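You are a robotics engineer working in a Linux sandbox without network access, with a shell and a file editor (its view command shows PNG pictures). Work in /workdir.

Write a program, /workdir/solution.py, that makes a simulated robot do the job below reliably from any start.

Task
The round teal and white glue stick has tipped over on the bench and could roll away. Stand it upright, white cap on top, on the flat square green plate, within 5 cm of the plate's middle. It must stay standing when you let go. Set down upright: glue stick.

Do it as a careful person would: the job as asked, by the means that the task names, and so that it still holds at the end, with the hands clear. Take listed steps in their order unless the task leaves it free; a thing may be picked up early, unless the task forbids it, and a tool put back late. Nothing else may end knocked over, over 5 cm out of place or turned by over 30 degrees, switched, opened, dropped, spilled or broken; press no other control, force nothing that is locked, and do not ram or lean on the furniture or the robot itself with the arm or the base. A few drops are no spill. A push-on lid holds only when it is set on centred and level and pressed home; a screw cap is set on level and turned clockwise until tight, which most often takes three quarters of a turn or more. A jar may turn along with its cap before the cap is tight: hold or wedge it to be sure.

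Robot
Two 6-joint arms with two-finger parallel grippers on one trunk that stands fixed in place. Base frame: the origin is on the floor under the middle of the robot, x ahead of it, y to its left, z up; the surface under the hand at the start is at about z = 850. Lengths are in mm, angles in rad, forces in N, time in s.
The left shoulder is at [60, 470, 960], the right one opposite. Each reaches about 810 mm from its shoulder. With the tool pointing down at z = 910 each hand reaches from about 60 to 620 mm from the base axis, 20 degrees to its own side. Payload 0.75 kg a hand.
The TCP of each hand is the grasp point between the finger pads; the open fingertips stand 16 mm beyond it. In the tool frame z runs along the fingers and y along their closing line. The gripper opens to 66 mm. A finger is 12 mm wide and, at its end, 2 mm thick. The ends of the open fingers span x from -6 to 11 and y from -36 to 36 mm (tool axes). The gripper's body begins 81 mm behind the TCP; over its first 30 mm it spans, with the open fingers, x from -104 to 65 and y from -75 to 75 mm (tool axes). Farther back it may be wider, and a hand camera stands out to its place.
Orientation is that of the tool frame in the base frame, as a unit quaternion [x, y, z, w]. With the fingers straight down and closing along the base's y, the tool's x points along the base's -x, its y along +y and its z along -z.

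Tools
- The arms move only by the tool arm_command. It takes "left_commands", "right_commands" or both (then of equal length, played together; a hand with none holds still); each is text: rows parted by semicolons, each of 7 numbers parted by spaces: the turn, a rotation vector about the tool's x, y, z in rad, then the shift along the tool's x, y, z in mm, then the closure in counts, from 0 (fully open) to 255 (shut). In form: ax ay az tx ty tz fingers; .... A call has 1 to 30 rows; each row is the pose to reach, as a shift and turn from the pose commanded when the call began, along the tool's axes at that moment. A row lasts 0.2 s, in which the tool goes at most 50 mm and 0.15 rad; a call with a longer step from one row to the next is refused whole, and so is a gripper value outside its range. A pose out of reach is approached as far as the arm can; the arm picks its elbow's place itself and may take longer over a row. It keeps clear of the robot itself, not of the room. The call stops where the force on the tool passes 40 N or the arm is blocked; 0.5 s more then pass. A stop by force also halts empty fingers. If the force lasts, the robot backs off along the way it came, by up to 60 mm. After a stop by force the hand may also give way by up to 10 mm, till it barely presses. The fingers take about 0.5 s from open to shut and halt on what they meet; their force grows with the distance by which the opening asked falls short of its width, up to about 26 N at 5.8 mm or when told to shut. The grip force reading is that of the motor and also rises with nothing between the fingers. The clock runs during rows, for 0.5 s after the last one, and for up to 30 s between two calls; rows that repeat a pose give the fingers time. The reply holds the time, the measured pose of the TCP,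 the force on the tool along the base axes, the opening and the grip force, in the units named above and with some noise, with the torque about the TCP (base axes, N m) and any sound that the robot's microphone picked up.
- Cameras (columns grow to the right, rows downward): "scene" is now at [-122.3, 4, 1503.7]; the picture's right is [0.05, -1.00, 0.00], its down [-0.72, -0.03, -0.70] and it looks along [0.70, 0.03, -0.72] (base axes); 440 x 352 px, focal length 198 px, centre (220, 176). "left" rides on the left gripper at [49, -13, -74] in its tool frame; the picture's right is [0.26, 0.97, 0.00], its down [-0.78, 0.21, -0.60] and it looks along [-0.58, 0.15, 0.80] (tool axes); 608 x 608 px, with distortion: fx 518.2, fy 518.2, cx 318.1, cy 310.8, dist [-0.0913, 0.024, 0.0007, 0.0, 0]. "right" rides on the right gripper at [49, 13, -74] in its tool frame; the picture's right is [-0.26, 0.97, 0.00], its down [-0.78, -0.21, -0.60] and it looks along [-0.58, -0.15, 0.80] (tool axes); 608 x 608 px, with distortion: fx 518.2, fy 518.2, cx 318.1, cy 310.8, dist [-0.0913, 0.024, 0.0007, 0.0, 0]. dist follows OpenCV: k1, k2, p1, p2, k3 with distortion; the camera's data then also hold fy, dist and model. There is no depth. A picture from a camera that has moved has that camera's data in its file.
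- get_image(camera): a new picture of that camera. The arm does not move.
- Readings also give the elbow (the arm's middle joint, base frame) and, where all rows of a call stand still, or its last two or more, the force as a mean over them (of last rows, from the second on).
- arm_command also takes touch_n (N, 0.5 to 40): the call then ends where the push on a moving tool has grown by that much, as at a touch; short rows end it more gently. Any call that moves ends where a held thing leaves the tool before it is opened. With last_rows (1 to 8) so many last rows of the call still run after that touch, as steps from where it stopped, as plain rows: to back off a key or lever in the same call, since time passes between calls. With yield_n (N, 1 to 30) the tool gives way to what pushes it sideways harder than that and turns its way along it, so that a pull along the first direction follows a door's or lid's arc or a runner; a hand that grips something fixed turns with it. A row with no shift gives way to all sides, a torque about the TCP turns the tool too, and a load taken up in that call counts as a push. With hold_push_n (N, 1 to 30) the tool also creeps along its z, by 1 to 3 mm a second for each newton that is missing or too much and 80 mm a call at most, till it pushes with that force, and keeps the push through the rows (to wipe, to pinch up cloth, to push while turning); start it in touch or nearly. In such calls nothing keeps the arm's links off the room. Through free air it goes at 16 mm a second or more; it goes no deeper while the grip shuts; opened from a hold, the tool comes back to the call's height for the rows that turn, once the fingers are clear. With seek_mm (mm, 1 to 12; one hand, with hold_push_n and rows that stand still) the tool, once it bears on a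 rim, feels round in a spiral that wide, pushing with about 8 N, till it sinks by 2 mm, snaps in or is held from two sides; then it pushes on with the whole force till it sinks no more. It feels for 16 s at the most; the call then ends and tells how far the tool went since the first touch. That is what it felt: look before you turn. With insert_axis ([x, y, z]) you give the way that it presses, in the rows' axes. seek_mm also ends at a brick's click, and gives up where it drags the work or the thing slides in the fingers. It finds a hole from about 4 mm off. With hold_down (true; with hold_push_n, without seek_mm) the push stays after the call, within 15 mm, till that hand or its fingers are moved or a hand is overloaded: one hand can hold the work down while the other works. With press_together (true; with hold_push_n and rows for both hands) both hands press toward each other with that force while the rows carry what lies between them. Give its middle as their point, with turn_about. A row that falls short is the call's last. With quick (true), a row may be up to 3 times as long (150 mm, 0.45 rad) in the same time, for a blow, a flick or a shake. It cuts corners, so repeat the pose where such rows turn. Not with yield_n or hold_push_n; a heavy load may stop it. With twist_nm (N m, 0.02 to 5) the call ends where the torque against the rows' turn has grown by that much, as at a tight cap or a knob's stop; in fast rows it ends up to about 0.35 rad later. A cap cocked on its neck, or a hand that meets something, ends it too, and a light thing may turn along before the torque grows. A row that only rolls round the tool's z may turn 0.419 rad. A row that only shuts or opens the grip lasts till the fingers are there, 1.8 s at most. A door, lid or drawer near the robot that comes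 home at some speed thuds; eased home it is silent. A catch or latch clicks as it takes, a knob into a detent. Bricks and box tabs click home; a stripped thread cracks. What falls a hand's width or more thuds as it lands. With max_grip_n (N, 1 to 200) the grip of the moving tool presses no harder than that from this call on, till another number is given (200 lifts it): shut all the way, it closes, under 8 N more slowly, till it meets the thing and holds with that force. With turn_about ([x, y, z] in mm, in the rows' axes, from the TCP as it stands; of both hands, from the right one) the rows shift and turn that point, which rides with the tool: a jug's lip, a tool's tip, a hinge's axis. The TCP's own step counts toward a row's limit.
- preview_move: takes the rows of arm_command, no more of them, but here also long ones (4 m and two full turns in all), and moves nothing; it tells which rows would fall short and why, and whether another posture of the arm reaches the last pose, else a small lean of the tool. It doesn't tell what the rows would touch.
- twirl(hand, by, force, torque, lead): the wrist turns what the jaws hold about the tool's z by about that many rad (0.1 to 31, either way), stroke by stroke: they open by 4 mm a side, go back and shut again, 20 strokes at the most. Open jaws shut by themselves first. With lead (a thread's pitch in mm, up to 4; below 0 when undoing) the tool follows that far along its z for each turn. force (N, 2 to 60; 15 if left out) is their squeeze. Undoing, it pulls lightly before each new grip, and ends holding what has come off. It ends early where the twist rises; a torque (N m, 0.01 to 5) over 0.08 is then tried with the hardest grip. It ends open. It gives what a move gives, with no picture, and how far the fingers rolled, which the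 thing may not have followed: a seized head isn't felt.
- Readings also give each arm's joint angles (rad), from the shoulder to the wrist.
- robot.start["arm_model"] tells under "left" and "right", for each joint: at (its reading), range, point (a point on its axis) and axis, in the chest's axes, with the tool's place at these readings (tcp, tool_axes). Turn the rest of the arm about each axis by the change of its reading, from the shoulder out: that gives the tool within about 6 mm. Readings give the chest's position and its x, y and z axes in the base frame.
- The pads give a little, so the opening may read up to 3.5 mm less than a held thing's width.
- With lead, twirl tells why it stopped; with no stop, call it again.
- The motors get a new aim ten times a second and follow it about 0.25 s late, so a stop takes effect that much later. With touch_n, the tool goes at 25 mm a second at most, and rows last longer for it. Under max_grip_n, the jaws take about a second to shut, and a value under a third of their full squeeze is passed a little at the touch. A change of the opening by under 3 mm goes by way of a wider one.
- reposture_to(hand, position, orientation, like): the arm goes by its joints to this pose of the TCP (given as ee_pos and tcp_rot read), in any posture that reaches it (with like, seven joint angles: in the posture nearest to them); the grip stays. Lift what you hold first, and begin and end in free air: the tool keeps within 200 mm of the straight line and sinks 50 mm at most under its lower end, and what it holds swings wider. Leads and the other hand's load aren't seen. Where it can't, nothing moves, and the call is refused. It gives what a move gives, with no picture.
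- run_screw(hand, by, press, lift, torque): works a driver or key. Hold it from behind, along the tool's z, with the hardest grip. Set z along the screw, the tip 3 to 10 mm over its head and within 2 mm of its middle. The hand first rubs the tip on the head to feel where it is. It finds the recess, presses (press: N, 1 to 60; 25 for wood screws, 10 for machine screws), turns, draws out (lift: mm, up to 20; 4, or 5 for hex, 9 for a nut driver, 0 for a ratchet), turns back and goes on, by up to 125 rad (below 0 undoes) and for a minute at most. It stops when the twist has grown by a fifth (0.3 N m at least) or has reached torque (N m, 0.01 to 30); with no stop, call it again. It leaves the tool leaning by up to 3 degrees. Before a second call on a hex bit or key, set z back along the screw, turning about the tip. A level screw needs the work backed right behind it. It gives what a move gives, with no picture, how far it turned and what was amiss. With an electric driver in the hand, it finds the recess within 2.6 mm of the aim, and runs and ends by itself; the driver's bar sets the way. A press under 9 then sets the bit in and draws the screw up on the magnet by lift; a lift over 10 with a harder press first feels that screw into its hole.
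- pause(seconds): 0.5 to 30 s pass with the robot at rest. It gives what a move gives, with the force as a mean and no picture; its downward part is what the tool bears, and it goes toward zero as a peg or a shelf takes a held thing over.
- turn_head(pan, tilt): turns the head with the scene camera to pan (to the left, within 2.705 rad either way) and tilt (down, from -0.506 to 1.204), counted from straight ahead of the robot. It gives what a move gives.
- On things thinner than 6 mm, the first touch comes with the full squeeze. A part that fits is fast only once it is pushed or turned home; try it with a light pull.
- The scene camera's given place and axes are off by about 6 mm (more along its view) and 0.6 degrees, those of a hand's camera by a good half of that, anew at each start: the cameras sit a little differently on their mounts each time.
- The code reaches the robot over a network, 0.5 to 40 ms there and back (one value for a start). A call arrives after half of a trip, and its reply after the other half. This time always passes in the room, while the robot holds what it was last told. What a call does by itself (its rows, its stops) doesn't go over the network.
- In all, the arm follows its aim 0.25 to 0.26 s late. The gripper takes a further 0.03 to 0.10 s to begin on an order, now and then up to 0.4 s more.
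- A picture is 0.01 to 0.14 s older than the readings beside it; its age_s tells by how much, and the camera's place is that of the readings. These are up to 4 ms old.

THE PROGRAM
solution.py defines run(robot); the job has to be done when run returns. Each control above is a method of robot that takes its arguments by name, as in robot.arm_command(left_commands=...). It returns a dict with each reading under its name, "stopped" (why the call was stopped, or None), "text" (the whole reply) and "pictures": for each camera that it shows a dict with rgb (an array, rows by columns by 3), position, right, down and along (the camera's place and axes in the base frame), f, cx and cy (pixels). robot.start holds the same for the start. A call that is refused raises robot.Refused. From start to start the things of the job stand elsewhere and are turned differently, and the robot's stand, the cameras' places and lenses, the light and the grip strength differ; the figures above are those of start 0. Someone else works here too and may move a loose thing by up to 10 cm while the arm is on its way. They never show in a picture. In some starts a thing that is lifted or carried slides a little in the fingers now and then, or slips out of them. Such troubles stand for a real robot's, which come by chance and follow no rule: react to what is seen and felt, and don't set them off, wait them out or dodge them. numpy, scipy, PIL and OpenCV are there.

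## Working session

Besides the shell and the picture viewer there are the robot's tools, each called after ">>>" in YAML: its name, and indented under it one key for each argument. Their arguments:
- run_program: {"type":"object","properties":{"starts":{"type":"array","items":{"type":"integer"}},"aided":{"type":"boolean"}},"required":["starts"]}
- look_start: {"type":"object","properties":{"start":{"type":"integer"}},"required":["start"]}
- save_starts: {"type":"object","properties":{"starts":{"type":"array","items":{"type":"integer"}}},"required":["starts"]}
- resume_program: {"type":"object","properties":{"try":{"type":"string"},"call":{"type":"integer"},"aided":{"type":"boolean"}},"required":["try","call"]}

Start 0 reads:
time: 0.0
left_ee_pos: [259.6, 131.1, 1122.4]
left_tcp_rot: [0.0, 1.0, 0.004, -0.003]
left_contact_force: [-0.1, 0.5, -0.1]
left_ft_torque: [0.04, -0.03, -0.01]
left_gripper_width: 65.8
left_grip_force: 0.0
left_joint angles: [1.038, 0.154, 0.0, 1.166, 0.0, 1.834, 1.038]
left_elbow: [111.1, 379.2, 1247.0]
right_ee_pos: [286.7, -43.5, 1091.5]
right_tcp_rot: [-0.001, 1.0, -0.006, -0.004]
right_contact_force: [0.9, 1.2, 0.6]
right_ft_torque: [-0.01, 0.01, 0.0]
right_gripper_width: 65.7
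right_grip_force: 0.2
right_joint angles: [1.082, 0.538, 0.0, 0.681, 0.003, 1.939, 1.08]
right_elbow: [156.4, -288.7, 1187.1]
chest position: [0.1, 0.1, 960.0]
chest axes: [[1.0, -0.0002, 0.0], [0.0002, 1.0, 0.0], [0.0, 0.0, 1.0]]
head pan, tilt: [0.047, 0.799]
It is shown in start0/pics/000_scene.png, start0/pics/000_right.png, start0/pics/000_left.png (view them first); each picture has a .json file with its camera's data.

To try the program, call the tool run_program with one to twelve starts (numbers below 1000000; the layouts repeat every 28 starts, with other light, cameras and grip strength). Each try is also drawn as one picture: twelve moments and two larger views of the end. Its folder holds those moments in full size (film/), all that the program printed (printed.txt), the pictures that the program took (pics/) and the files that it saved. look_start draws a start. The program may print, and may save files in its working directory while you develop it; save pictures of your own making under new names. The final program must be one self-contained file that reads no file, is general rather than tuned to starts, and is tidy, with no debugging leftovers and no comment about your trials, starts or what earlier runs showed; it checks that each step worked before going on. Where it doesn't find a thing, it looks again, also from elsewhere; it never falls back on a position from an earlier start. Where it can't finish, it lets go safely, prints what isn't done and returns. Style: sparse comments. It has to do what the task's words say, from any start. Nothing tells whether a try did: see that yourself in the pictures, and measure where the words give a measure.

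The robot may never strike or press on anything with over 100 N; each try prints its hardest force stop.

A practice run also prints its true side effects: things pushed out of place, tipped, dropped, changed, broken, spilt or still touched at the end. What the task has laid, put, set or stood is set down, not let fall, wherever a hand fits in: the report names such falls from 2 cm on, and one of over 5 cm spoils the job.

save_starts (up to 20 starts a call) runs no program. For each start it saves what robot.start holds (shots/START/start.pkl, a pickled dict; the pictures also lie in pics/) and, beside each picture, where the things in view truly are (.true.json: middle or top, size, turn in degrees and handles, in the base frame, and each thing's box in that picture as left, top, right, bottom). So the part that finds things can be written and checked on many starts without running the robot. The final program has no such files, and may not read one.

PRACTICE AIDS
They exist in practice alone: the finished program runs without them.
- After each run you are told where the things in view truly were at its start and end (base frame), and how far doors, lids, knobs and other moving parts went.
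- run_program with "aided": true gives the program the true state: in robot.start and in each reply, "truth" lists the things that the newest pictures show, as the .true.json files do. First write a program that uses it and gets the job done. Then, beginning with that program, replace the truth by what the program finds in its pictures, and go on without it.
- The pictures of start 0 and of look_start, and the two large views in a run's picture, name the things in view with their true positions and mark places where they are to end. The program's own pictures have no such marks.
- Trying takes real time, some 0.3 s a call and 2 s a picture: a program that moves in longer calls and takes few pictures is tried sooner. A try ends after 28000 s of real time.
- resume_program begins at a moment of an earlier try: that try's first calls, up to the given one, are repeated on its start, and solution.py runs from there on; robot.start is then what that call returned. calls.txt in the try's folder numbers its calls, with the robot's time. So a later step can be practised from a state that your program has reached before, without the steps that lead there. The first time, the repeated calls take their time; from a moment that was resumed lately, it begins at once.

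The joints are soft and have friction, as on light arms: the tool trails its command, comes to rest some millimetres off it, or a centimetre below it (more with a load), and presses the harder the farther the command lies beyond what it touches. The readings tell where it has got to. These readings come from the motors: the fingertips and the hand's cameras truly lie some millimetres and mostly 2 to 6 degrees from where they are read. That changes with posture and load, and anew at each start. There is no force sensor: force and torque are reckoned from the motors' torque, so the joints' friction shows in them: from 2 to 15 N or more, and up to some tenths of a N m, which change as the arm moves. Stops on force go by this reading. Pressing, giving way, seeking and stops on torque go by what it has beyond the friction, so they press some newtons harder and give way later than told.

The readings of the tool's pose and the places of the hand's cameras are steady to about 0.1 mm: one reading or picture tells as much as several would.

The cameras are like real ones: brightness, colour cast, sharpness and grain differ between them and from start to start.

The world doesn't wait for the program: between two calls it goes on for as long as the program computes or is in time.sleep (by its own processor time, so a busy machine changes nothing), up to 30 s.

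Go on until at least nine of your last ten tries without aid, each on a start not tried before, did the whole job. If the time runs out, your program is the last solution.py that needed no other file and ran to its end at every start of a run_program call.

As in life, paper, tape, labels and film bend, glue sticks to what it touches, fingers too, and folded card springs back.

```bash
cd /workdir; ls -laR . | head -50; cat start0/pics/*.json; nproc; free -g; python3 -c "import cv2, scipy, numpy; print(cv2.__version__, scipy.__version__, numpy.__version__)"
```

```text
.:
total 16
drwxr-xr-x  4 agent agent 4096 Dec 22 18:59 .
drwxr-xr-x 22 root  root  4096 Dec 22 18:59 ..
drwxr-xr-x  2 agent agent 4096 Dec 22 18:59 pics
drwxr-xr-x  3 agent agent 4096 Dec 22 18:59 start0

./pics:
total 8
drwxr-xr-x 2 agent agent 4096 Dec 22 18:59 .
drwxr-xr-x 4 agent agent 4096 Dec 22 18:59 ..

./start0:
total 12
drwxr-xr-x 3 agent agent 4096 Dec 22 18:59 .
drwxr-xr-x 4 agent agent 4096 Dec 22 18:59 ..
drwxr-xr-x 2 agent agent 4096 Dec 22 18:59 pics

./start0/pics:
total 1068
drwxr-xr-x 2 agent agent   4096 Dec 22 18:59 .
drwxr-xr-x 3 agent agent   4096 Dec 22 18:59 ..
-rw-r--r-- 1 agent agent    269 Jan  1  1970 000_left.json
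-rw-r--r-- 1 agent agent 421404 Jan  1  1970 000_left.png
-rw-r--r-- 1 agent agent    272 Jan  1  1970 000_right.json
-rw-r--r-- 1 agent agent 383736 Jan  1  1970 000_right.png
-rw-r--r-- 1 agent agent    194 Jan  1  1970 000_scene.json
-rw-r--r-- 1 agent agent 265777 Jan  1  1970 000_scene.png
{"position": [211.4, 117.5, 1195.7], "right": [-0.2548, 0.9669, 0.0103], "down": [0.7782, 0.1988, 0.5958], "along": [0.574, 0.1599, -0.8031], "f": 518.2, "cx": 318.1, "cy": 310.8, "fy": 518.2, "dist": [-0.0913, 0.024, 0.0007, 0.0, 0], "model": "radial", "age_s": 0.019}{"position": [238.9, -30.8, 1166.1], "right": [0.2559, 0.9666, -0.0128], "down": [0.7799, -0.1986, 0.5935], "along": [0.5712, -0.1618, -0.8047], "f": 518.2, "cx": 318.1, "cy": 310.8, "fy": 518.2, "dist": [-0.0913, 0.024, 0.0007, 0.0, 0], "model": "radial", "age_s": 0.015}{"position": [-122.3, 4.0, 1503.7], "right": [0.0466, -0.9989, 0.0], "down": [-0.7163, -0.0334, -0.697], "along": [0.6963, 0.0325, -0.7171], "f": 197.5, "cx": 220.0, "cy": 176.0, "age_s": 0.043}2
               total        used        free      shared  buff/cache   available
Mem:               3           0           3           0           0           3
Swap:              0           0           0
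4.12.0 1.16.1 2.3.5
```

View /workdir/start0/pics/000_scene.png

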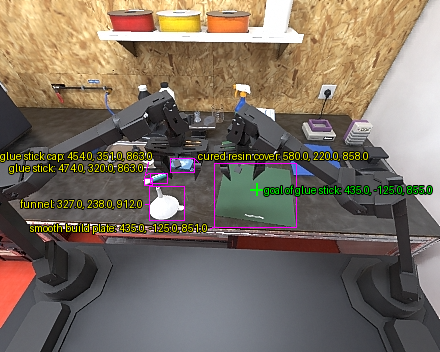

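View /workdir/start0/pics/000_right.png

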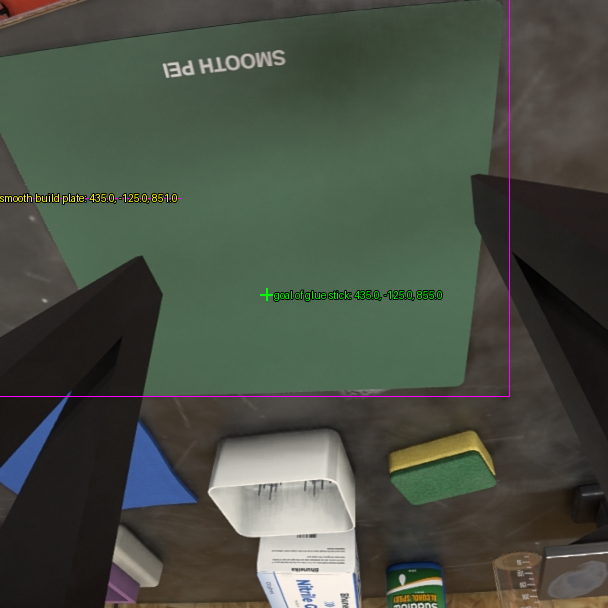

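View /workdir/start0/pics/000_left.png

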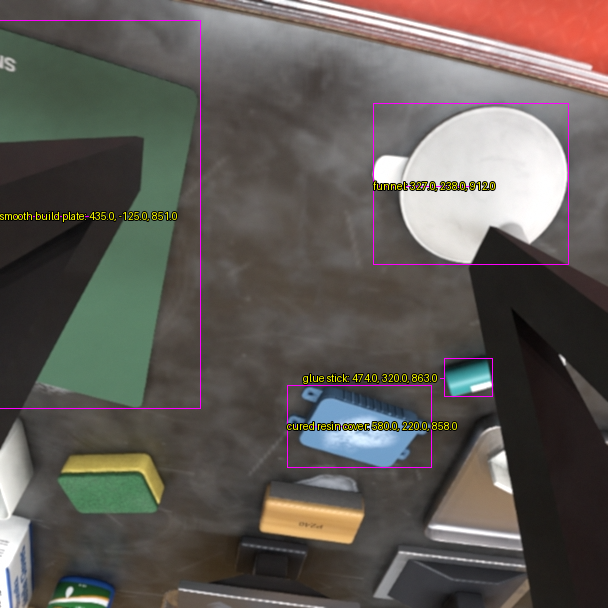

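>>> save_starts:
  starts: [0,1,2,3,4,5,6,7,8,9,10,11,12,13,14,15,16,17,18,19]

```text
shots/0: start.pkl, pics/000_scene.true.json, pics/000_right.true.json, pics/000_left.true.json
shots/1: start.pkl, pics/000_scene.true.json, pics/000_right.true.json, pics/000_left.true.json
shots/2: start.pkl, pics/000_scene.true.json, pics/000_right.true.json, pics/000_left.true.json
shots/3: start.pkl, pics/000_scene.true.json, pics/000_right.true.json, pics/000_left.true.json
shots/4: start.pkl, pics/000_scene.true.json, pics/000_right.true.json, pics/000_left.true.json
shots/5: start.pkl, pics/000_scene.true.json, pics/000_right.true.json, pics/000_left.true.json
shots/6: start.pkl, pics/000_scene.true.json, pics/000_right.true.json, pics/000_left.true.json
shots/7: start.pkl, pics/000_scene.true.json, pics/000_right.true.json, pics/000_left.true.json
shots/8: start.pkl, pics/000_scene.true.json, pics/000_right.true.json, pics/000_left.true.json
shots/9: start.pkl, pics/000_scene.true.json, pics/000_right.true.json, pics/000_left.true.json
shots/10: start.pkl, pics/000_scene.true.json, pics/000_right.true.json, pics/000_left.true.json
shots/11: start.pkl, pics/000_scene.true.json, pics/000_right.true.json, pics/000_left.true.json
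shots/12: start.pkl, pics/000_scene.true.json, pics/000_right.true.json, pics/000_left.true.json
shots/13: start.pkl, pics/000_scene.true.json, pics/000_right.true.json, pics/000_left.true.json
shots/14: start.pkl, pics/000_scene.true.json, pics/000_right.true.json, pics/000_left.true.json
shots/15: start.pkl, pics/000_scene.true.json, pics/000_right.true.json, pics/000_left.true.json
shots/16: start.pkl, pics/000_scene.true.json, pics/000_right.true.json, pics/000_left.true.json
shots/17: start.pkl, pics/000_scene.true.json, pics/000_right.true.json, pics/000_left.true.json
shots/18: start.pkl, pics/000_scene.true.json, pics/000_right.true.json, pics/000_left.true.json
shots/19: start.pkl, pics/000_scene.true.json, pics/000_right.true.json, pics/000_left.true.json
```

>>> save_starts:
  starts: [20,21,22,23,24,25,26,27]

```text
shots/20: start.pkl, pics/000_scene.true.json, pics/000_right.true.json, pics/000_left.true.json
shots/21: start.pkl, pics/000_scene.true.json, pics/000_right.true.json, pics/000_left.true.json
shots/22: start.pkl, pics/000_scene.true.json, pics/000_right.true.json, pics/000_left.true.json
shots/23: start.pkl, pics/000_scene.true.json, pics/000_right.true.json, pics/000_left.true.json
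shots/24: start.pkl, pics/000_scene.true.json, pics/000_right.true.json, pics/000_left.true.json
shots/25: start.pkl, pics/000_scene.true.json, pics/000_right.true.json, pics/000_left.true.json
shots/26: start.pkl, pics/000_scene.true.json, pics/000_right.true.json, pics/000_left.true.json
shots/27: start.pkl, pics/000_scene.true.json, pics/000_right.true.json, pics/000_left.true.json
```

```bash
cd /workdir; cat shots/0/pics/000_scene.true.json; echo; python3 -c "
import pickle,pprint
s=pickle.load(open('shots/0/start.pkl','rb'))
for k,v in s.items():
    if k=='pictures':
        for c,p in v.items(): print(c,{a:(b if a!='rgb' else b.shape) for a,b in p.items()})
    else: print(k,':',v)
"
```

```text
{"time_s": 0.0, "things": [{"name": "glue stick", "centre": [474.0, 320.0, 863.0], "size": [25.0, 25.0, 93.0], "yaw": 33.0, "tilt": 90, "foot_top_z": [848.0, 877.0], "box": [150, 173, 167, 183]}, {"name": "smooth build plate", "centre": [435.0, -125.0, 851.0], "size": [310.0, 310.0, 2.0], "yaw": -97.0, "tilt": 0, "foot_top_z": [850.0, 852.0], "box": [214, 163, 296, 227]}, {"name": "funnel", "centre": [327.0, 238.0, 912.0], "size": [135.0, 115.0, 125.0], "yaw": -89.0, "tilt": 0, "foot_top_z": [850.0, 975.0], "box": [149, 186, 184, 220]}, {"name": "glue stick cap", "centre": [454.0, 351.0, 863.0], "size": [26.0, 26.0, 28.0], "yaw": 33.0, "tilt": 90, "foot_top_z": [848.0, 878.0], "box": [144, 178, 152, 185]}, {"name": "cured resin cover", "centre": [580.0, 220.0, 858.0], "size": [130.0, 70.0, 16.0], "yaw": -101.0, "tilt": 0, "foot_top_z": [850.0, 866.0], "box": [170, 158, 194, 172]}]}
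stopped : None
text : time: 0.0
left_ee_pos: [259.6, 131.1, 1122.4]
left_tcp_rot: [0.0, 1.0, 0.004, -0.003]
left_contact_force: [-0.1, 0.5, -0.1]
left_ft_torque: [0.04, -0.03, -0.01]
left_gripper_width: 65.8
left_grip_force: 0.0
left_joint angles: [1.038, 0.154, 0.0, 1.166, 0.0, 1.834, 1.038]
left_elbow: [111.1, 379.2, 1247.0]
right_ee_pos: [286.7, -43.5, 1091.5]
right_tcp_rot: [-0.001, 1.0, -0.006, -0.004]
right_contact_force: [0.9, 1.2, 0.6]
right_ft_torque: [-0.01, 0.01, 0.0]
right_gripper_width: 65.7
right_grip_force: 0.2
right_joint angles: [1.082, 0.538, 0.0, 0.681, 0.003, 1.939, 1.08]
right_elbow: [156.4, -288.7, 1187.1]
chest position: [0.1, 0.1, 960.0]
chest axes: [[1.0, -0.0002, 0.0], [0.0002, 1.0, 0.0], [0.0, 0.0, 1.0]]
head pan, tilt: [0.047, 0.799]
time : 0.0
left_ee_pos : [259.6, 131.1, 1122.4]
left_tcp_rot : [0.0, 1.0, 0.004, -0.003]
left_contact_force : [-0.1, 0.5, -0.1]
left_ft_torque : [0.04, -0.03, -0.01]
left_gripper_width : 65.8
left_grip_force : 0.0
left_joint angles : [1.038, 0.154, 0.0, 1.166, 0.0, 1.834, 1.038]
left_elbow : [111.1, 379.2, 1247.0]
right_ee_pos : [286.7, -43.5, 1091.5]
right_tcp_rot : [-0.001, 1.0, -0.006, -0.004]
right_contact_force : [0.9, 1.2, 0.6]
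right_ft_torque : [-0.01, 0.01, 0.0]
right_gripper_width : 65.7
right_grip_force : 0.2
right_joint angles : [1.082, 0.538, 0.0, 0.681, 0.003, 1.939, 1.08]
right_elbow : [156.4, -288.7, 1187.1]
chest position : [0.1, 0.1, 960.0]
chest axes : [[1.0, -0.0002, 0.0], [0.0002, 1.0, 0.0], [0.0, 0.0, 1.0]]
head pan, tilt : [0.047, 0.799]
scene {'position': array([-122.3,    4. , 1503.7]), 'right': array([ 0.0466, -0.9989,  0.    ]), 'down': array([-0.7163, -0.0334, -0.697 ]), 'along': array([ 0.6963,  0.0325, -0.7171]), 'f': 197.5, 'cx': 220.0, 'cy': 176.0, 'age_s': 0.043, 'rgb': (352, 440, 3)}
right {'position': array([ 238.9,  -30.8, 1166.1]), 'right': array([ 0.2559,  0.9666, -0.0128]), 'down': array([ 0.7799, -0.1986,  0.5935]), 'along': array([ 0.5712, -0.1618, -0.8047]), 'f': 518.2, 'cx': 318.1, 'cy': 310.8, 'fy': 518.2, 'dist': array([-0.0913,  0.024 ,  0.0007,  0.    ,  0.    ]), 'model': 'radial', 'age_s': 0.015, 'rgb': (608, 608, 3)}
left {'position': array([ 211.4,  117.5, 1195.7]), 'right': array([-0.2548,  0.9669,  0.0103]), 'down': array([0.7782, 0.1988, 0.5958]), 'along': array([ 0.574 ,  0.1599, -0.8031]), 'f': 518.2, 'cx': 318.1, 'cy': 310.8, 'fy': 518.2, 'dist': array([-0.0913,  0.024 ,  0.0007,  0.    ,  0.    ]), 'model': 'radial', 'age_s': 0.019, 'rgb': (608, 608, 3)}
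arm_model : {'left': {'at': [1.03882, 0.15376, 0.0, 1.16518, 0.00017, 1.83364, 1.03847], 'range': [[-3.05433, 3.05433], [-1.81514, 1.22173], [0.0, 0.0], [0.03491, 3.10669], [-3.05433, 3.05433], [-1.8326, 2.19911], [-3.05433, 3.05433]], 'point': [[60.0, 470.0, -48.0], [60.0, 470.0, 0.0], [60.0, 470.0, 0.0], [113.2, 379.7, 287.3], [211.4, 212.7, 337.2], [260.5, 129.3, 362.1], [259.9, 130.3, 257.4]], 'axis': [[0.0, 0.0, -1.0], [0.8618, 0.5072, 0.0], [0.0, 0.0, 0.0], [0.8618, 0.5072, 0.0], [-0.4912, 0.8346, -0.2492], [0.8618, 0.5072, -0.0001], [0.0056, -0.0094, 0.9999]], 'slides': [False, False, False, False, False, False, False], 'tcp': [259.5, 131.2, 162.4], 'tool_axes': [[-1.0, -0.0004, 0.0048], [-0.0004, 1.0, 0.0094], [-0.0048, 0.0094, -0.9999]]}, 'right': {'at': [1.08158, 0.53669, 0.0, 0.68068, 0.00279, 1.93889, 1.07984], 'range': [[-3.05433, 3.05433], [-1.81514, 1.22173], [0.0, 0.0], [0.03491, 3.10669], [-3.05433, 3.05433], [-1.8326, 2.19911], [-3.05433, 3.05433]], 'point': [[60.0, -470.0, -48.1], [60.0, -470.0, 0.0], [60.0, -470.0, 0.0], [156.1, -289.4, 227.4], [244.3, -123.8, 296.6], [288.4, -41.0, 331.2], [287.5, -42.2, 226.5]], 'axis': [[0.0, 0.0, 1.0], [-0.8827, 0.47, 0.0], [0.0, 0.0, 0.0], [-0.8827, 0.47, 0.0], [0.4409, 0.8281, 0.3462], [-0.8831, 0.4691, 0.0026], [-0.0091, -0.0117, -0.9999]], 'slides': [False, False, False, False, False, False, False], 'tcp': [286.7, -43.3, 131.5], 'tool_axes': [[-1.0, -0.0019, 0.0084], [-0.002, 0.9999, -0.0117], [-0.0083, -0.0117, -0.9999]]}}
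```

```bash
cd /workdir; python3 -c "
import json,pickle
for i in range(28):
    d={}
    for c in ['scene','left','right']:
        t=json.load(open(f'shots/{i}/pics/000_{c}.true.json'))
        if i==0 and c=='scene': print(type(t))
        L=t if isinstance(t,list) else t.get('things',t)
        for o in L: d[o['name']]=o
    print(i)
    for k,o in d.items(): print('   ',k,{a:b for a,b in o.items() if a not in('name','box')})
" | head -120
```

```text
<class 'dict'>
0
    glue stick {'centre': [474.0, 320.0, 863.0], 'size': [25.0, 25.0, 93.0], 'yaw': 33.0, 'tilt': 90, 'foot_top_z': [848.0, 877.0]}
    smooth build plate {'centre': [435.0, -125.0, 851.0], 'size': [310.0, 310.0, 2.0], 'yaw': -97.0, 'tilt': 0, 'foot_top_z': [850.0, 852.0]}
    funnel {'centre': [327.0, 238.0, 912.0], 'size': [135.0, 115.0, 125.0], 'yaw': -89.0, 'tilt': 0, 'foot_top_z': [850.0, 975.0]}
    glue stick cap {'centre': [454.0, 351.0, 863.0], 'size': [26.0, 26.0, 28.0], 'yaw': 33.0, 'tilt': 90, 'foot_top_z': [848.0, 878.0]}
    cured resin cover {'centre': [580.0, 220.0, 858.0], 'size': [130.0, 70.0, 16.0], 'yaw': -101.0, 'tilt': 0, 'foot_top_z': [850.0, 866.0]}
1
    glue stick {'centre': [424.0, 320.0, 863.0], 'size': [25.0, 25.0, 93.0], 'yaw': 33.0, 'tilt': 90, 'foot_top_z': [848.0, 877.0]}
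    smooth build plate {'centre': [371.0, -92.0, 851.0], 'size': [310.0, 310.0, 2.0], 'yaw': 93.0, 'tilt': 0, 'foot_top_z': [850.0, 852.0]}
    glue stick cap {'centre': [404.0, 351.0, 863.0], 'size': [26.0, 26.0, 28.0], 'yaw': 33.0, 'tilt': 90, 'foot_top_z': [848.0, 878.0]}
    funnel {'centre': [277.0, 238.0, 912.0], 'size': [135.0, 115.0, 125.0], 'yaw': -89.0, 'tilt': 0, 'foot_top_z': [850.0, 975.0]}
    resin bracket {'centre': [545.0, 390.0, 870.0], 'size': [50.0, 34.0, 32.0], 'yaw': -114.0, 'tilt': 0, 'foot_top_z': [854.0, 886.0]}
    cured resin cover {'centre': [530.0, 220.0, 858.0], 'size': [130.0, 70.0, 16.0], 'yaw': -101.0, 'tilt': 0, 'foot_top_z': [850.0, 866.0]}
    steel drip tray {'centre': [585.0, 480.0, 860.0], 'size': [300.0, 200.0, 20.0], 'yaw': -90.0, 'tilt': 0, 'foot_top_z': [850.0, 870.0]}
    resin knob {'centre': [625.0, 480.0, 871.0], 'size': [42.0, 42.0, 34.0], 'yaw': -78.0, 'tilt': 0, 'foot_top_z': [854.0, 888.0]}
    resin gear {'centre': [545.0, 570.0, 867.0], 'size': [52.0, 52.0, 26.0], 'yaw': -90.0, 'tilt': 0, 'foot_top_z': [854.0, 880.0]}
    sanding block {'centre': [670.0, 200.0, 865.0], 'size': [108.0, 63.0, 30.0], 'yaw': -90.0, 'tilt': 0, 'foot_top_z': [850.0, 880.0]}
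    scrap tub {'centre': [650.0, -180.0, 880.0], 'size': [130.0, 110.0, 60.0], 'yaw': -90.0, 'tilt': 0, 'foot_top_z': [850.0, 910.0]}
    printed rook {'centre': [795.0, 170.0, 963.0], 'size': [36.0, 36.0, 46.0], 'yaw': -90.0, 'tilt': 0, 'foot_top_z': [940.0, 986.0]}
    clean build platform {'centre': [795.0, 420.0, 895.0], 'size': [200.0, 124.0, 90.0], 'yaw': -90.0, 'tilt': 0, 'foot_top_z': [850.0, 940.0]}
    sponge {'centre': [670.0, -20.0, 866.0], 'corners': [[712.0, -54.0, 853.0], [686.0, 32.0, 853.0], [628.0, 14.0, 867.0], [654.0, -72.0, 879.0]], 'top_z': 882.0}
    top drawer unit drawer {'centre': [387.0, 280.0, 650.0], 'handles': [[228.0, 280.0, 702.0]], 'moves': 'slides', 'axis': [-1.0, 0.0, 0.0], 'now': 0.0, 'shut_open': [0.0, 375.0]}
2
    glue stick {'centre': [474.0, 220.0, 863.0], 'size': [25.0, 25.0, 93.0], 'yaw': 33.0, 'tilt': 90, 'foot_top_z': [848.0, 877.0]}
    smooth build plate {'centre': [411.0, -223.0, 851.0], 'size': [310.0, 310.0, 2.0], 'yaw': 90.0, 'tilt': 0, 'foot_top_z': [850.0, 852.0]}
    funnel {'centre': [327.0, 138.0, 912.0], 'size': [135.0, 115.0, 125.0], 'yaw': -89.0, 'tilt': 0, 'foot_top_z': [850.0, 975.0]}
    glue stick cap {'centre': [454.0, 251.0, 863.0], 'size': [26.0, 26.0, 28.0], 'yaw': 33.0, 'tilt': 90, 'foot_top_z': [848.0, 878.0]}
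    cured resin cover {'centre': [580.0, 120.0, 858.0], 'size': [130.0, 70.0, 16.0], 'yaw': -101.0, 'tilt': 0, 'foot_top_z': [850.0, 866.0]}
    resin bracket {'centre': [595.0, 290.0, 870.0], 'size': [50.0, 34.0, 32.0], 'yaw': -114.0, 'tilt': 0, 'foot_top_z': [854.0, 886.0]}
3
    glue stick {'centre': [524.0, 320.0, 863.0], 'size': [25.0, 25.0, 93.0], 'yaw': 33.0, 'tilt': 90, 'foot_top_z': [848.0, 877.0]}
    smooth build plate {'centre': [486.0, -91.0, 851.0], 'size': [310.0, 310.0, 2.0], 'yaw': -76.0, 'tilt': 0, 'foot_top_z': [850.0, 852.0]}
    funnel {'centre': [377.0, 238.0, 912.0], 'size': [135.0, 115.0, 125.0], 'yaw': -89.0, 'tilt': 0, 'foot_top_z': [850.0, 975.0]}
    glue stick cap {'centre': [504.0, 351.0, 863.0], 'size': [26.0, 26.0, 28.0], 'yaw': 33.0, 'tilt': 90, 'foot_top_z': [848.0, 878.0]}
    cured resin cover {'centre': [630.0, 220.0, 858.0], 'size': [130.0, 70.0, 16.0], 'yaw': -101.0, 'tilt': 0, 'foot_top_z': [850.0, 866.0]}
4
    glue stick {'centre': [474.0, 270.0, 863.0], 'size': [25.0, 25.0, 93.0], 'yaw': 33.0, 'tilt': 90, 'foot_top_z': [848.0, 877.0]}
    smooth build plate {'centre': [442.0, -91.0, 851.0], 'size': [310.0, 310.0, 2.0], 'yaw': 94.0, 'tilt': 0, 'foot_top_z': [850.0, 852.0]}
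    funnel {'centre': [327.0, 188.0, 912.0], 'size': [135.0, 115.0, 125.0], 'yaw': -89.0, 'tilt': 0, 'foot_top_z': [850.0, 975.0]}
    glue stick cap {'centre': [454.0, 301.0, 863.0], 'size': [26.0, 26.0, 28.0], 'yaw': 33.0, 'tilt': 90, 'foot_top_z': [848.0, 878.0]}
    cured resin cover {'centre': [580.0, 170.0, 858.0], 'size': [130.0, 70.0, 16.0], 'yaw': -101.0, 'tilt': 0, 'foot_top_z': [850.0, 866.0]}
    resin bracket {'centre': [595.0, 340.0, 870.0], 'size': [50.0, 34.0, 32.0], 'yaw': -114.0, 'tilt': 0, 'foot_top_z': [854.0, 886.0]}
5
    glue stick {'centre': [424.0, 220.0, 863.0], 'size': [25.0, 25.0, 93.0], 'yaw': 33.0, 'tilt': 90, 'foot_top_z': [848.0, 877.0]}
    smooth build plate {'centre': [391.0, -240.0, 851.0], 'size': [310.0, 310.0, 2.0], 'yaw': -2.0, 'tilt': 0, 'foot_top_z': [850.0, 852.0]}
    funnel {'centre': [277.0, 138.0, 912.0], 'size': [135.0, 115.0, 125.0], 'yaw': -89.0, 'tilt': 0, 'foot_top_z': [850.0, 975.0]}
    glue stick cap {'centre': [404.0, 251.0, 863.0], 'size': [26.0, 26.0, 28.0], 'yaw': 33.0, 'tilt': 90, 'foot_top_z': [848.0, 878.0]}
    cured resin cover {'centre': [530.0, 120.0, 858.0], 'size': [130.0, 70.0, 16.0], 'yaw': -101.0, 'tilt': 0, 'foot_top_z': [850.0, 866.0]}
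    resin bracket {'centre': [545.0, 290.0, 870.0], 'size': [50.0, 34.0, 32.0], 'yaw': -114.0, 'tilt': 0, 'foot_top_z': [854.0, 886.0]}
6
    glue stick {'centre': [445.0, 250.0, 863.0], 'size': [25.0, 25.0, 93.0], 'yaw': -154.0, 'tilt': 90, 'foot_top_z': [846.0, 879.0]}
    smooth build plate {'centre': [363.0, -157.0, 851.0], 'size': [310.0, 310.0, 2.0], 'yaw': 178.0, 'tilt': 0, 'foot_top_z': [850.0, 852.0]}
    funnel {'centre': [327.0, 188.0, 912.0], 'size': [135.0, 115.0, 125.0], 'yaw': -89.0, 'tilt': 0, 'foot_top_z': [850.0, 975.0]}
    glue stick cap {'centre': [430.0, 283.0, 863.0], 'size': [26.0, 26.0, 28.0], 'yaw': -154.0, 'tilt': 90, 'foot_top_z': [846.0, 880.0]}
    cured resin cover {'centre': [580.0, 170.0, 858.0], 'size': [130.0, 70.0, 16.0], 'yaw': -101.0, 'tilt': 0, 'foot_top_z': [850.0, 866.0]}
7
    glue stick {'centre': [474.0, 270.0, 863.0], 'size': [25.0, 25.0, 93.0], 'yaw': 33.0, 'tilt': 90, 'foot_top_z': [848.0, 877.0]}
    smooth build plate {'centre': [391.0, -130.0, 851.0], 'size': [310.0, 310.0, 2.0], 'yaw': 2.0, 'tilt': 0, 'foot_top_z': [850.0, 852.0]}
    funnel {'centre': [327.0, 188.0, 912.0], 'size': [135.0, 115.0, 125.0], 'yaw': -89.0, 'tilt': 0, 'foot_top_z': [850.0, 975.0]}
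    resin gear {'centre': [595.0, 520.0, 867.0], 'size': [52.0, 52.0, 26.0], 'yaw': -90.0, 'tilt': 0, 'foot_top_z': [854.0, 880.0]}
8
    glue stick {'centre': [474.0, 270.0, 863.0], 'size': [25.0, 25.0, 93.0], 'yaw': 33.0, 'tilt': 90, 'foot_top_z': [848.0, 877.0]}
    smooth build plate {'centre': [439.0, -184.0, 851.0], 'size': [310.0, 310.0, 2.0], 'yaw': 5.0, 'tilt': 0, 'foot_top_z': [850.0, 852.0]}
    funnel {'centre': [327.0, 188.0, 912.0], 'size': [135.0, 115.0, 125.0], 'yaw': -89.0, 'tilt': 0, 'foot_top_z': [850.0, 975.0]}
    resin gear {'centre': [595.0, 520.0, 867.0], 'size': [52.0, 52.0, 26.0], 'yaw': -90.0, 'tilt': 0, 'foot_top_z': [854.0, 880.0]}
    blow gun trigger {'centre': [701.0, 684.0, 862.0], 'handles': [[720.0, 689.0, 862.0]], 'moves': 'turns', 'axis': [0.0, 0.0, -1.0], 'pivot': [665.0, 681.0, 862.0], 'now': -0.0, 'shut_open': [0.0, 12.0]}
    blow gun {'centre': [720.0, 705.0, 863.0], 'size': [149.0, 154.0, 26.0], 'yaw': -90.0, 'tilt': 0, 'foot_top_z': [850.0, 876.0]}
9
    glue stick {'centre': [474.0, 270.0, 863.0], 'size': [25.0, 25.0, 93.0], 'yaw': 33.0, 'tilt': 90, 'foot_top_z': [848.0, 877.0]}
    smooth build plate {'centre': [462.0, -92.0, 851.0], 'size': [310.0, 310.0, 2.0], 'yaw': 95.0, 'tilt': 0, 'foot_top_z': [850.0, 852.0]}
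    funnel {'centre': [327.0, 188.0, 912.0], 'size': [135.0, 115.0, 125.0], 'yaw': -89.0, 'tilt': 0, 'foot_top_z': [850.0, 975.0]}
    glue stick cap {'centre': [454.0, 301.0, 863.0], 'size': [26.0, 26.0, 28.0], 'yaw': 33.0, 'tilt': 90, 'foot_top_z': [848.0, 878.0]}
    cured resin cover {'centre': [580.0, 170.0, 858.0], 'size': [130.0, 70.0, 16.0], 'yaw': -101.0, 'tilt': 0, 'foot_top_z': [850.0, 866.0]}
    resin bracket {'centre': [595.0, 340.0, 870.0], 'size': [50.0, 34.0, 32.0], 'yaw': -114.0, 'tilt': 0, 'foot_top_z': [854.0, 886.0]}
10
    glue stick {'centre': [474.0, 220.0, 863.0], 'size': [25.0, 25.0, 93.0], 'yaw': 33.0, 'tilt': 90, 'foot_top_z': [848.0, 877.0]}
    smooth build plate {'centre': [448.0, -139.0, 851.0], 'size': [310.0, 310.0, 2.0], 'yaw': 2.0, 'tilt': 0, 'foot_top_z': [850.0, 852.0]}
    funnel {'centre': [327.0, 138.0, 912.0], 'size': [135.0, 115.0, 125.0], 'yaw': -89.0, 'tilt': 0, 'foot_top_z': [850.0, 975.0]}
    glue stick cap {'centre': [454.0, 251.0, 863.0], 'size': [26.0, 26.0, 28.0], 'yaw': 33.0, 'tilt': 90, 'foot_top_z': [848.0, 878.0]}
    cured resin cover {'centre': [580.0, 120.0, 858.0], 'size': [130.0, 70.0, 16.0], 'yaw': -101.0, 'tilt': 0, 'foot_top_z': [850.0, 866.0]}
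    resin bracket {'centre': [595.0, 290.0, 870.0], 'size': [50.0, 34.0, 32.0], 'yaw': -114.0, 'tilt': 0, 'foot_top_z': [854.0, 886.0]}
11
    glue stick {'centre': [424.0, 320.0, 863.0], 'size': [25.0, 25.0, 93.0], 'yaw': 33.0, 'tilt': 90, 'foot_top_z': [848.0, 877.0]}
    smooth build plate {'centre': [374.0, -133.0, 851.0], 'size': [310.0, 310.0, 2.0], 'yaw': -178.0, 'tilt': 0, 'foot_top_z': [850.0, 852.0]}
    funnel {'centre': [277.0, 238.0, 912.0], 'size': [135.0, 115.0, 125.0], 'yaw': -89.0, 'tilt': 0, 'foot_top_z': [850.0, 975.0]}
    glue stick cap {'centre': [404.0, 351.0, 863.0], 'size': [26.0, 26.0, 28.0], 'yaw': 33.0, 'tilt': 90, 'foot_top_z': [848.0, 878.0]}
    cured resin cover {'centre': [530.0, 220.0, 858.0], 'size': [130.0, 70.0, 16.0], 'yaw': -101.0, 'tilt': 0, 'foot_top_z': [850.0, 866.0]}
    resin bracket {'centre': [545.0, 390.0, 870.0], 'size': [50.0, 34.0, 32.0], 'yaw': -114.0, 'tilt': 0, 'foot_top_z': [854.0, 886.0]}
    sanding block {'centre': [670.0, 200.0, 865.0], 'size': [108.0, 63.0, 30.0], 'yaw': -90.0, 'tilt': 0, 'foot_top_z': [850.0, 880.0]}
    steel drip tray {'centre': [585.0, 480.0, 860.0], 'size': [300.0, 200.0, 20.0], 'yaw': -90.0, 'tilt': 0, 'foot_top_z': [850.0, 870.0]}
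    resin knob {'centre': [625.0, 480.0, 871.0], 'size': [42.0, 42.0, 34.0], 'yaw': -78.0, 'tilt': 0, 'foot_top_z': [854.0, 888.0]}
    top drawer unit drawer {'centre': [387.0, 280.0, 650.0], 'handles': [[228.0, 280.0, 702.0]], 'moves': 'slides', 'axis': [-1.0, 0.0, 0.0], 'now': 0.0, 'shut_open': [0.0, 375.0]}
    resin gear {'centre': [545.0, 570.0, 867.0], 'size': [52.0, 52.0, 26.0], 'yaw': -90.0, 'tilt': 0, 'foot_top_z': [854.0, 880.0]}
    scrap tub {'centre': [650.0, -180.0, 880.0], 'size': [130.0, 110.0, 60.0], 'yaw': -90.0, 'tilt': 0, 'foot_top_z': [850.0, 910.0]}
12
    glue stick {'centre': [424.0, 270.0, 863.0], 'size': [25.0, 25.0, 93.0], 'yaw': 33.0, 'tilt': 90, 'foot_top_z': [848.0, 877.0]}
    smooth build plate {'centre': [350.0, -153.0, 851.0], 'size': [310.0, 310.0, 2.0], 'yaw': -1.0, 'tilt': 0, 'foot_top_z': [850.0, 852.0]}
    funnel {'centre': [277.0, 188.0, 912.0], 'size': [135.0, 115.0, 125.0], 'yaw': -89.0, 'tilt': 0, 'foot_top_z': [850.0, 975.0]}
    glue stick cap {'centre': [404.0, 301.0, 863.0], 'size': [26.0, 26.0, 28.0], 'yaw': 33.0, 'tilt': 90, 'foot_top_z': [848.0, 878.0]}
    cured resin cover {'centre': [530.0, 170.0, 858.0], 'size': [130.0, 70.0, 16.0], 'yaw': -101.0, 'tilt': 0, 'foot_top_z': [850.0, 866.0]}
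    resin bracket {'centre': [545.0, 340.0, 870.0], 'size': [50.0, 34.0, 32.0], 'yaw': -114.0, 'tilt': 0, 'foot_top_z': [854.0, 886.0]}
13
    glue stick {'centre': [474.0, 270.0, 863.0], 'size': [25.0, 25.0, 93.0], 'yaw': 33.0, 'tilt': 90, 'foot_top_z': [848.0, 877.0]}
    smooth build plate {'centre': [419.0, -99.0, 851.0], 'size': [310.0, 310.0, 2.0], 'yaw': -96.0, 'tilt': 0, 'foot_top_z': [850.0, 852.0]}
    funnel {'centre': [327.0, 188.0, 912.0], 'size': [135.0, 115.0, 125.0], 'yaw': -89.0, 'tilt': 0, 'foot_top_z': [850.0, 975.0]}
    glue stick cap {'centre': [454.0, 301.0, 863.0], 'size': [26.0, 26.0, 28.0], 'yaw': 33.0, 'tilt': 90, 'foot_top_z': [848.0, 878.0]}
    cured resin cover {'centre': [580.0, 170.0, 858.0], 'size': [130.0, 70.0, 16.0], 'yaw': -101.0, 'tilt': 0, 'foot_top_z': [850.0, 866.0]}
    resin bracket {'centre': [595.0, 340.0, 870.0], 'size': [50.0, 34.0, 32.0], 'yaw': -114.0, 'tilt': 0, 'foot_top_z': [854.0, 886.0]}
14
    glue stick {'centre': [424.0, 270.0, 863.0], 'size': [25.0, 25.0, 93.0], 'yaw': 33.0, 'tilt': 90, 'foot_top_z': [848.0, 877.0]}
    smooth build plate {'centre': [388.0, -151.0, 851.0], 'size': [310.0, 310.0, 2.0], 'yaw': -98.0, 'tilt': 0, 'foot_top_z': [850.0, 852.0]}
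    funnel {'centre': [277.0, 188.0, 912.0], 'size': [135.0, 115.0, 125.0], 'yaw': -89.0, 'tilt': 0, 'foot_top_z': [850.0, 975.0]}
    glue stick cap {'centre': [404.0, 301.0, 863.0], 'size': [26.0, 26.0, 28.0], 'yaw': 33.0, 'tilt': 90, 'foot_top_z': [848.0, 878.0]}
    cured resin cover {'centre': [530.0, 170.0, 858.0], 'size': [130.0, 70.0, 16.0], 'yaw': -101.0, 'tilt': 0, 'foot_top_z': [850.0, 866.0]}
    resin bracket {'centre': [545.0, 340.0, 870.0], 'size': [50.0, 34.0, 32.0], 'yaw': -114.0, 'tilt': 0, 'foot_top_z': [854.0, 886.0]}
    sanding block {'centre': [670.0, 150.0, 865.0], 'size': [108.0, 63.0, 30.0], 'yaw': -90.0, 'tilt': 0, 'foot_top_z': [850.0, 880.0]}
15
    glue stick {'centre': [424.0, 270.0, 863.0], 'size': [25.0, 25.0, 93.0], 'yaw': 33.0, 'tilt': 90, 'foot_top_z': [848.0, 877.0]}
    smooth build plate {'centre': [332.0, -128.0, 851.0], 'size': [310.0, 310.0, 2.0], 'yaw': 95.0, 'tilt': 0, 'foot_top_z': [850.0, 852.0]}Exception ignored on flushing sys.stdout:
BrokenPipeError: [Errno 32] Broken pipe
```

```bash
cd /workdir; python3 -c "
import json,pickle
for i in range(28):
    d={}
    for c in ['scene','left','right']:
        t=json.load(open(f'shots/{i}/pics/000_{c}.true.json'))
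        for o in t['things']: d[o['name']]=o
    s=pickle.load(open(f'shots/{i}/start.pkl','rb'))
    g=lambda n:(([int(x) for x in d[n]['centre']],int(d[n]['yaw'])) if n in d else None)
    print(i,g('glue stick'),g('glue stick cap'),g('smooth build plate'),g('funnel'),[int(x) for x in s['left_ee_pos']],[int(x) for x in s['right_ee_pos']],s['head pan, tilt'], s['pictures']['scene']['f'])
"
python3 -c "
import pickle,cv2,numpy as np
ims=[pickle.load(open(f'shots/{i}/start.pkl','rb'))['pictures']['scene']['rgb'] for i in range(28)]
ims=[cv2.resize(im[90:270,80:340],None,fx=1.5,fy=1.5,interpolation=cv2.INTER_CUBIC) for im in ims]
m=np.vstack([np.hstack(ims[r*4:r*4+4]) for r in range(7)])
cv2.imwrite('pics/scenes.png',m[...,::-1])
"
```

```text
0 ([474, 320, 863], 33) ([454, 351, 863], 33) ([435, -125, 851], -97) ([327, 238, 912], -89) [259, 131, 1122] [286, -43, 1091] [0.047, 0.799] 197.5
1 ([424, 320, 863], 33) ([404, 351, 863], 33) ([371, -92, 851], 93) ([277, 238, 912], -89) [409, 349, 1093] [281, -69, 1092] [-0.098, 0.892] 192.1
2 ([474, 220, 863], 33) ([454, 251, 863], 33) ([411, -223, 851], 90) ([327, 138, 912], -89) [278, 79, 1092] [309, -172, 1093] [-0.208, 0.894] 209.2
3 ([524, 320, 863], 33) ([504, 351, 863], 33) ([486, -91, 851], -76) ([377, 238, 912], -89) [281, 216, 1123] [284, -59, 1091] [0.154, 0.911] 177.0
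4 ([474, 270, 863], 33) ([454, 301, 863], 33) ([442, -91, 851], 94) ([327, 188, 912], -89) [304, 181, 1092] [279, -76, 1091] [-0.002, 0.906] 189.4
5 ([424, 220, 863], 33) ([404, 251, 863], 33) ([391, -240, 851], -2) ([277, 138, 912], -89) [281, 72, 1092] [262, -124, 1092] [-0.003, 0.778] 170.5
6 ([445, 250, 863], -154) ([430, 283, 863], -154) ([363, -157, 851], 178) ([327, 188, 912], -89) [264, 118, 1092] [276, -87, 1092] [-0.192, 0.841] 176.1
7 ([474, 270, 863], 33) None ([391, -130, 851], 2) ([327, 188, 912], -89) [303, 741, 1082] [274, -95, 1125] [-0.185, 0.824] 173.6
8 ([474, 270, 863], 33) None ([439, -184, 851], 5) ([327, 188, 912], -89) [322, 723, 1080] [272, -98, 1112] [-0.237, 0.84] 182.5
9 ([474, 270, 863], 33) ([454, 301, 863], 33) ([462, -92, 851], 95) ([327, 188, 912], -89) [316, 159, 1093] [284, -58, 1092] [-0.033, 0.915] 196.2
10 ([474, 220, 863], 33) ([454, 251, 863], 33) ([448, -139, 851], 2) ([327, 138, 912], -89) [271, 102, 1092] [272, -99, 1092] [0.197, 0.967] 168.1
11 ([424, 320, 863], 33) ([404, 351, 863], 33) ([374, -133, 851], -178) ([277, 238, 912], -89) [346, 235, 1093] [277, -82, 1092] [-0.059, 0.929] 185.1
12 ([424, 270, 863], 33) ([404, 301, 863], 33) ([350, -153, 851], -1) ([277, 188, 912], -89) [265, 117, 1126] [275, -89, 1092] [-0.147, 0.96] 191.0
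13 ([474, 270, 863], 33) ([454, 301, 863], 33) ([419, -99, 851], -96) ([327, 188, 912], -89) [302, 185, 1093] [277, -85, 1092] [-0.159, 0.744] 176.1
14 ([424, 270, 863], 33) ([404, 301, 863], 33) ([388, -151, 851], -98) ([277, 188, 912], -89) [315, 162, 1093] [273, -96, 1128] [0.087, 0.766] 193.1
15 ([424, 270, 863], 33) ([404, 301, 863], 33) ([332, -128, 851], 95) ([277, 188, 912], -89) [309, 172, 1093] [279, -78, 1092] [-0.117, 1.049] 214.5
16 ([424, 220, 863], 33) ([404, 251, 863], 33) ([342, -169, 851], -102) ([277, 138, 912], -89) [276, 88, 1118] [270, -105, 1127] [-0.232, 0.864] 228.2
17 ([524, 220, 863], 33) ([504, 251, 863], 33) ([470, -126, 851], -88) ([377, 138, 912], -89) [262, 123, 1093] [271, -102, 1092] [0.072, 0.88] 173.2
18 ([474, 220, 863], 33) ([454, 251, 863], 33) ([434, -168, 851], -71) ([327, 138, 912], -89) [277, 86, 1092] [258, -130, 1093] [0.021, 0.932] 217.7
19 ([524, 220, 863], 33) None ([459, -193, 851], 160) ([377, 138, 912], -89) [339, 704, 1080] [264, -119, 1093] [-0.042, 0.771] 183.1
20 ([524, 270, 863], 33) None ([432, -151, 851], 168) ([377, 188, 912], -89) [312, 733, 1079] [263, -120, 1093] [0.07, 0.735] 187.9
21 ([424, 270, 863], 33) ([404, 301, 863], 33) ([336, -146, 851], -177) ([277, 188, 912], -89) [312, 167, 1093] [267, -114, 1093] [-0.058, 0.813] 210.0
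22 ([424, 320, 863], 33) ([404, 351, 863], 33) ([384, -101, 851], 70) ([277, 238, 912], -89) [343, 239, 1093] [288, -31, 1091] [-0.056, 1.0] 164.1
23 ([474, 270, 863], 33) None ([435, -128, 851], 165) ([327, 188, 912], -89) [303, 741, 1079] [270, -106, 1093] [-0.07, 1.021] 210.1
24 ([474, 270, 863], 33) ([454, 301, 863], 33) ([399, -109, 851], -168) ([327, 188, 912], -89) [299, 189, 1130] [274, -93, 1092] [0.066, 0.883] 207.2
25 ([524, 270, 863], 33) None ([459, -131, 851], -72) ([377, 188, 912], -89) [307, 739, 1082] [268, -111, 1092] [0.026, 0.792] 186.8
26 ([474, 270, 863], 33) None ([375, -182, 851], 5) ([327, 188, 912], -89) [321, 724, 1079] [261, -123, 1137] [-0.051, 0.771] 199.2
27 ([524, 320, 863], 33) None ([435, -101, 851], 102) ([377, 238, 912], -89) [280, 760, 1083] [282, -64, 1092] [-0.094, 0.759] 189.2
```

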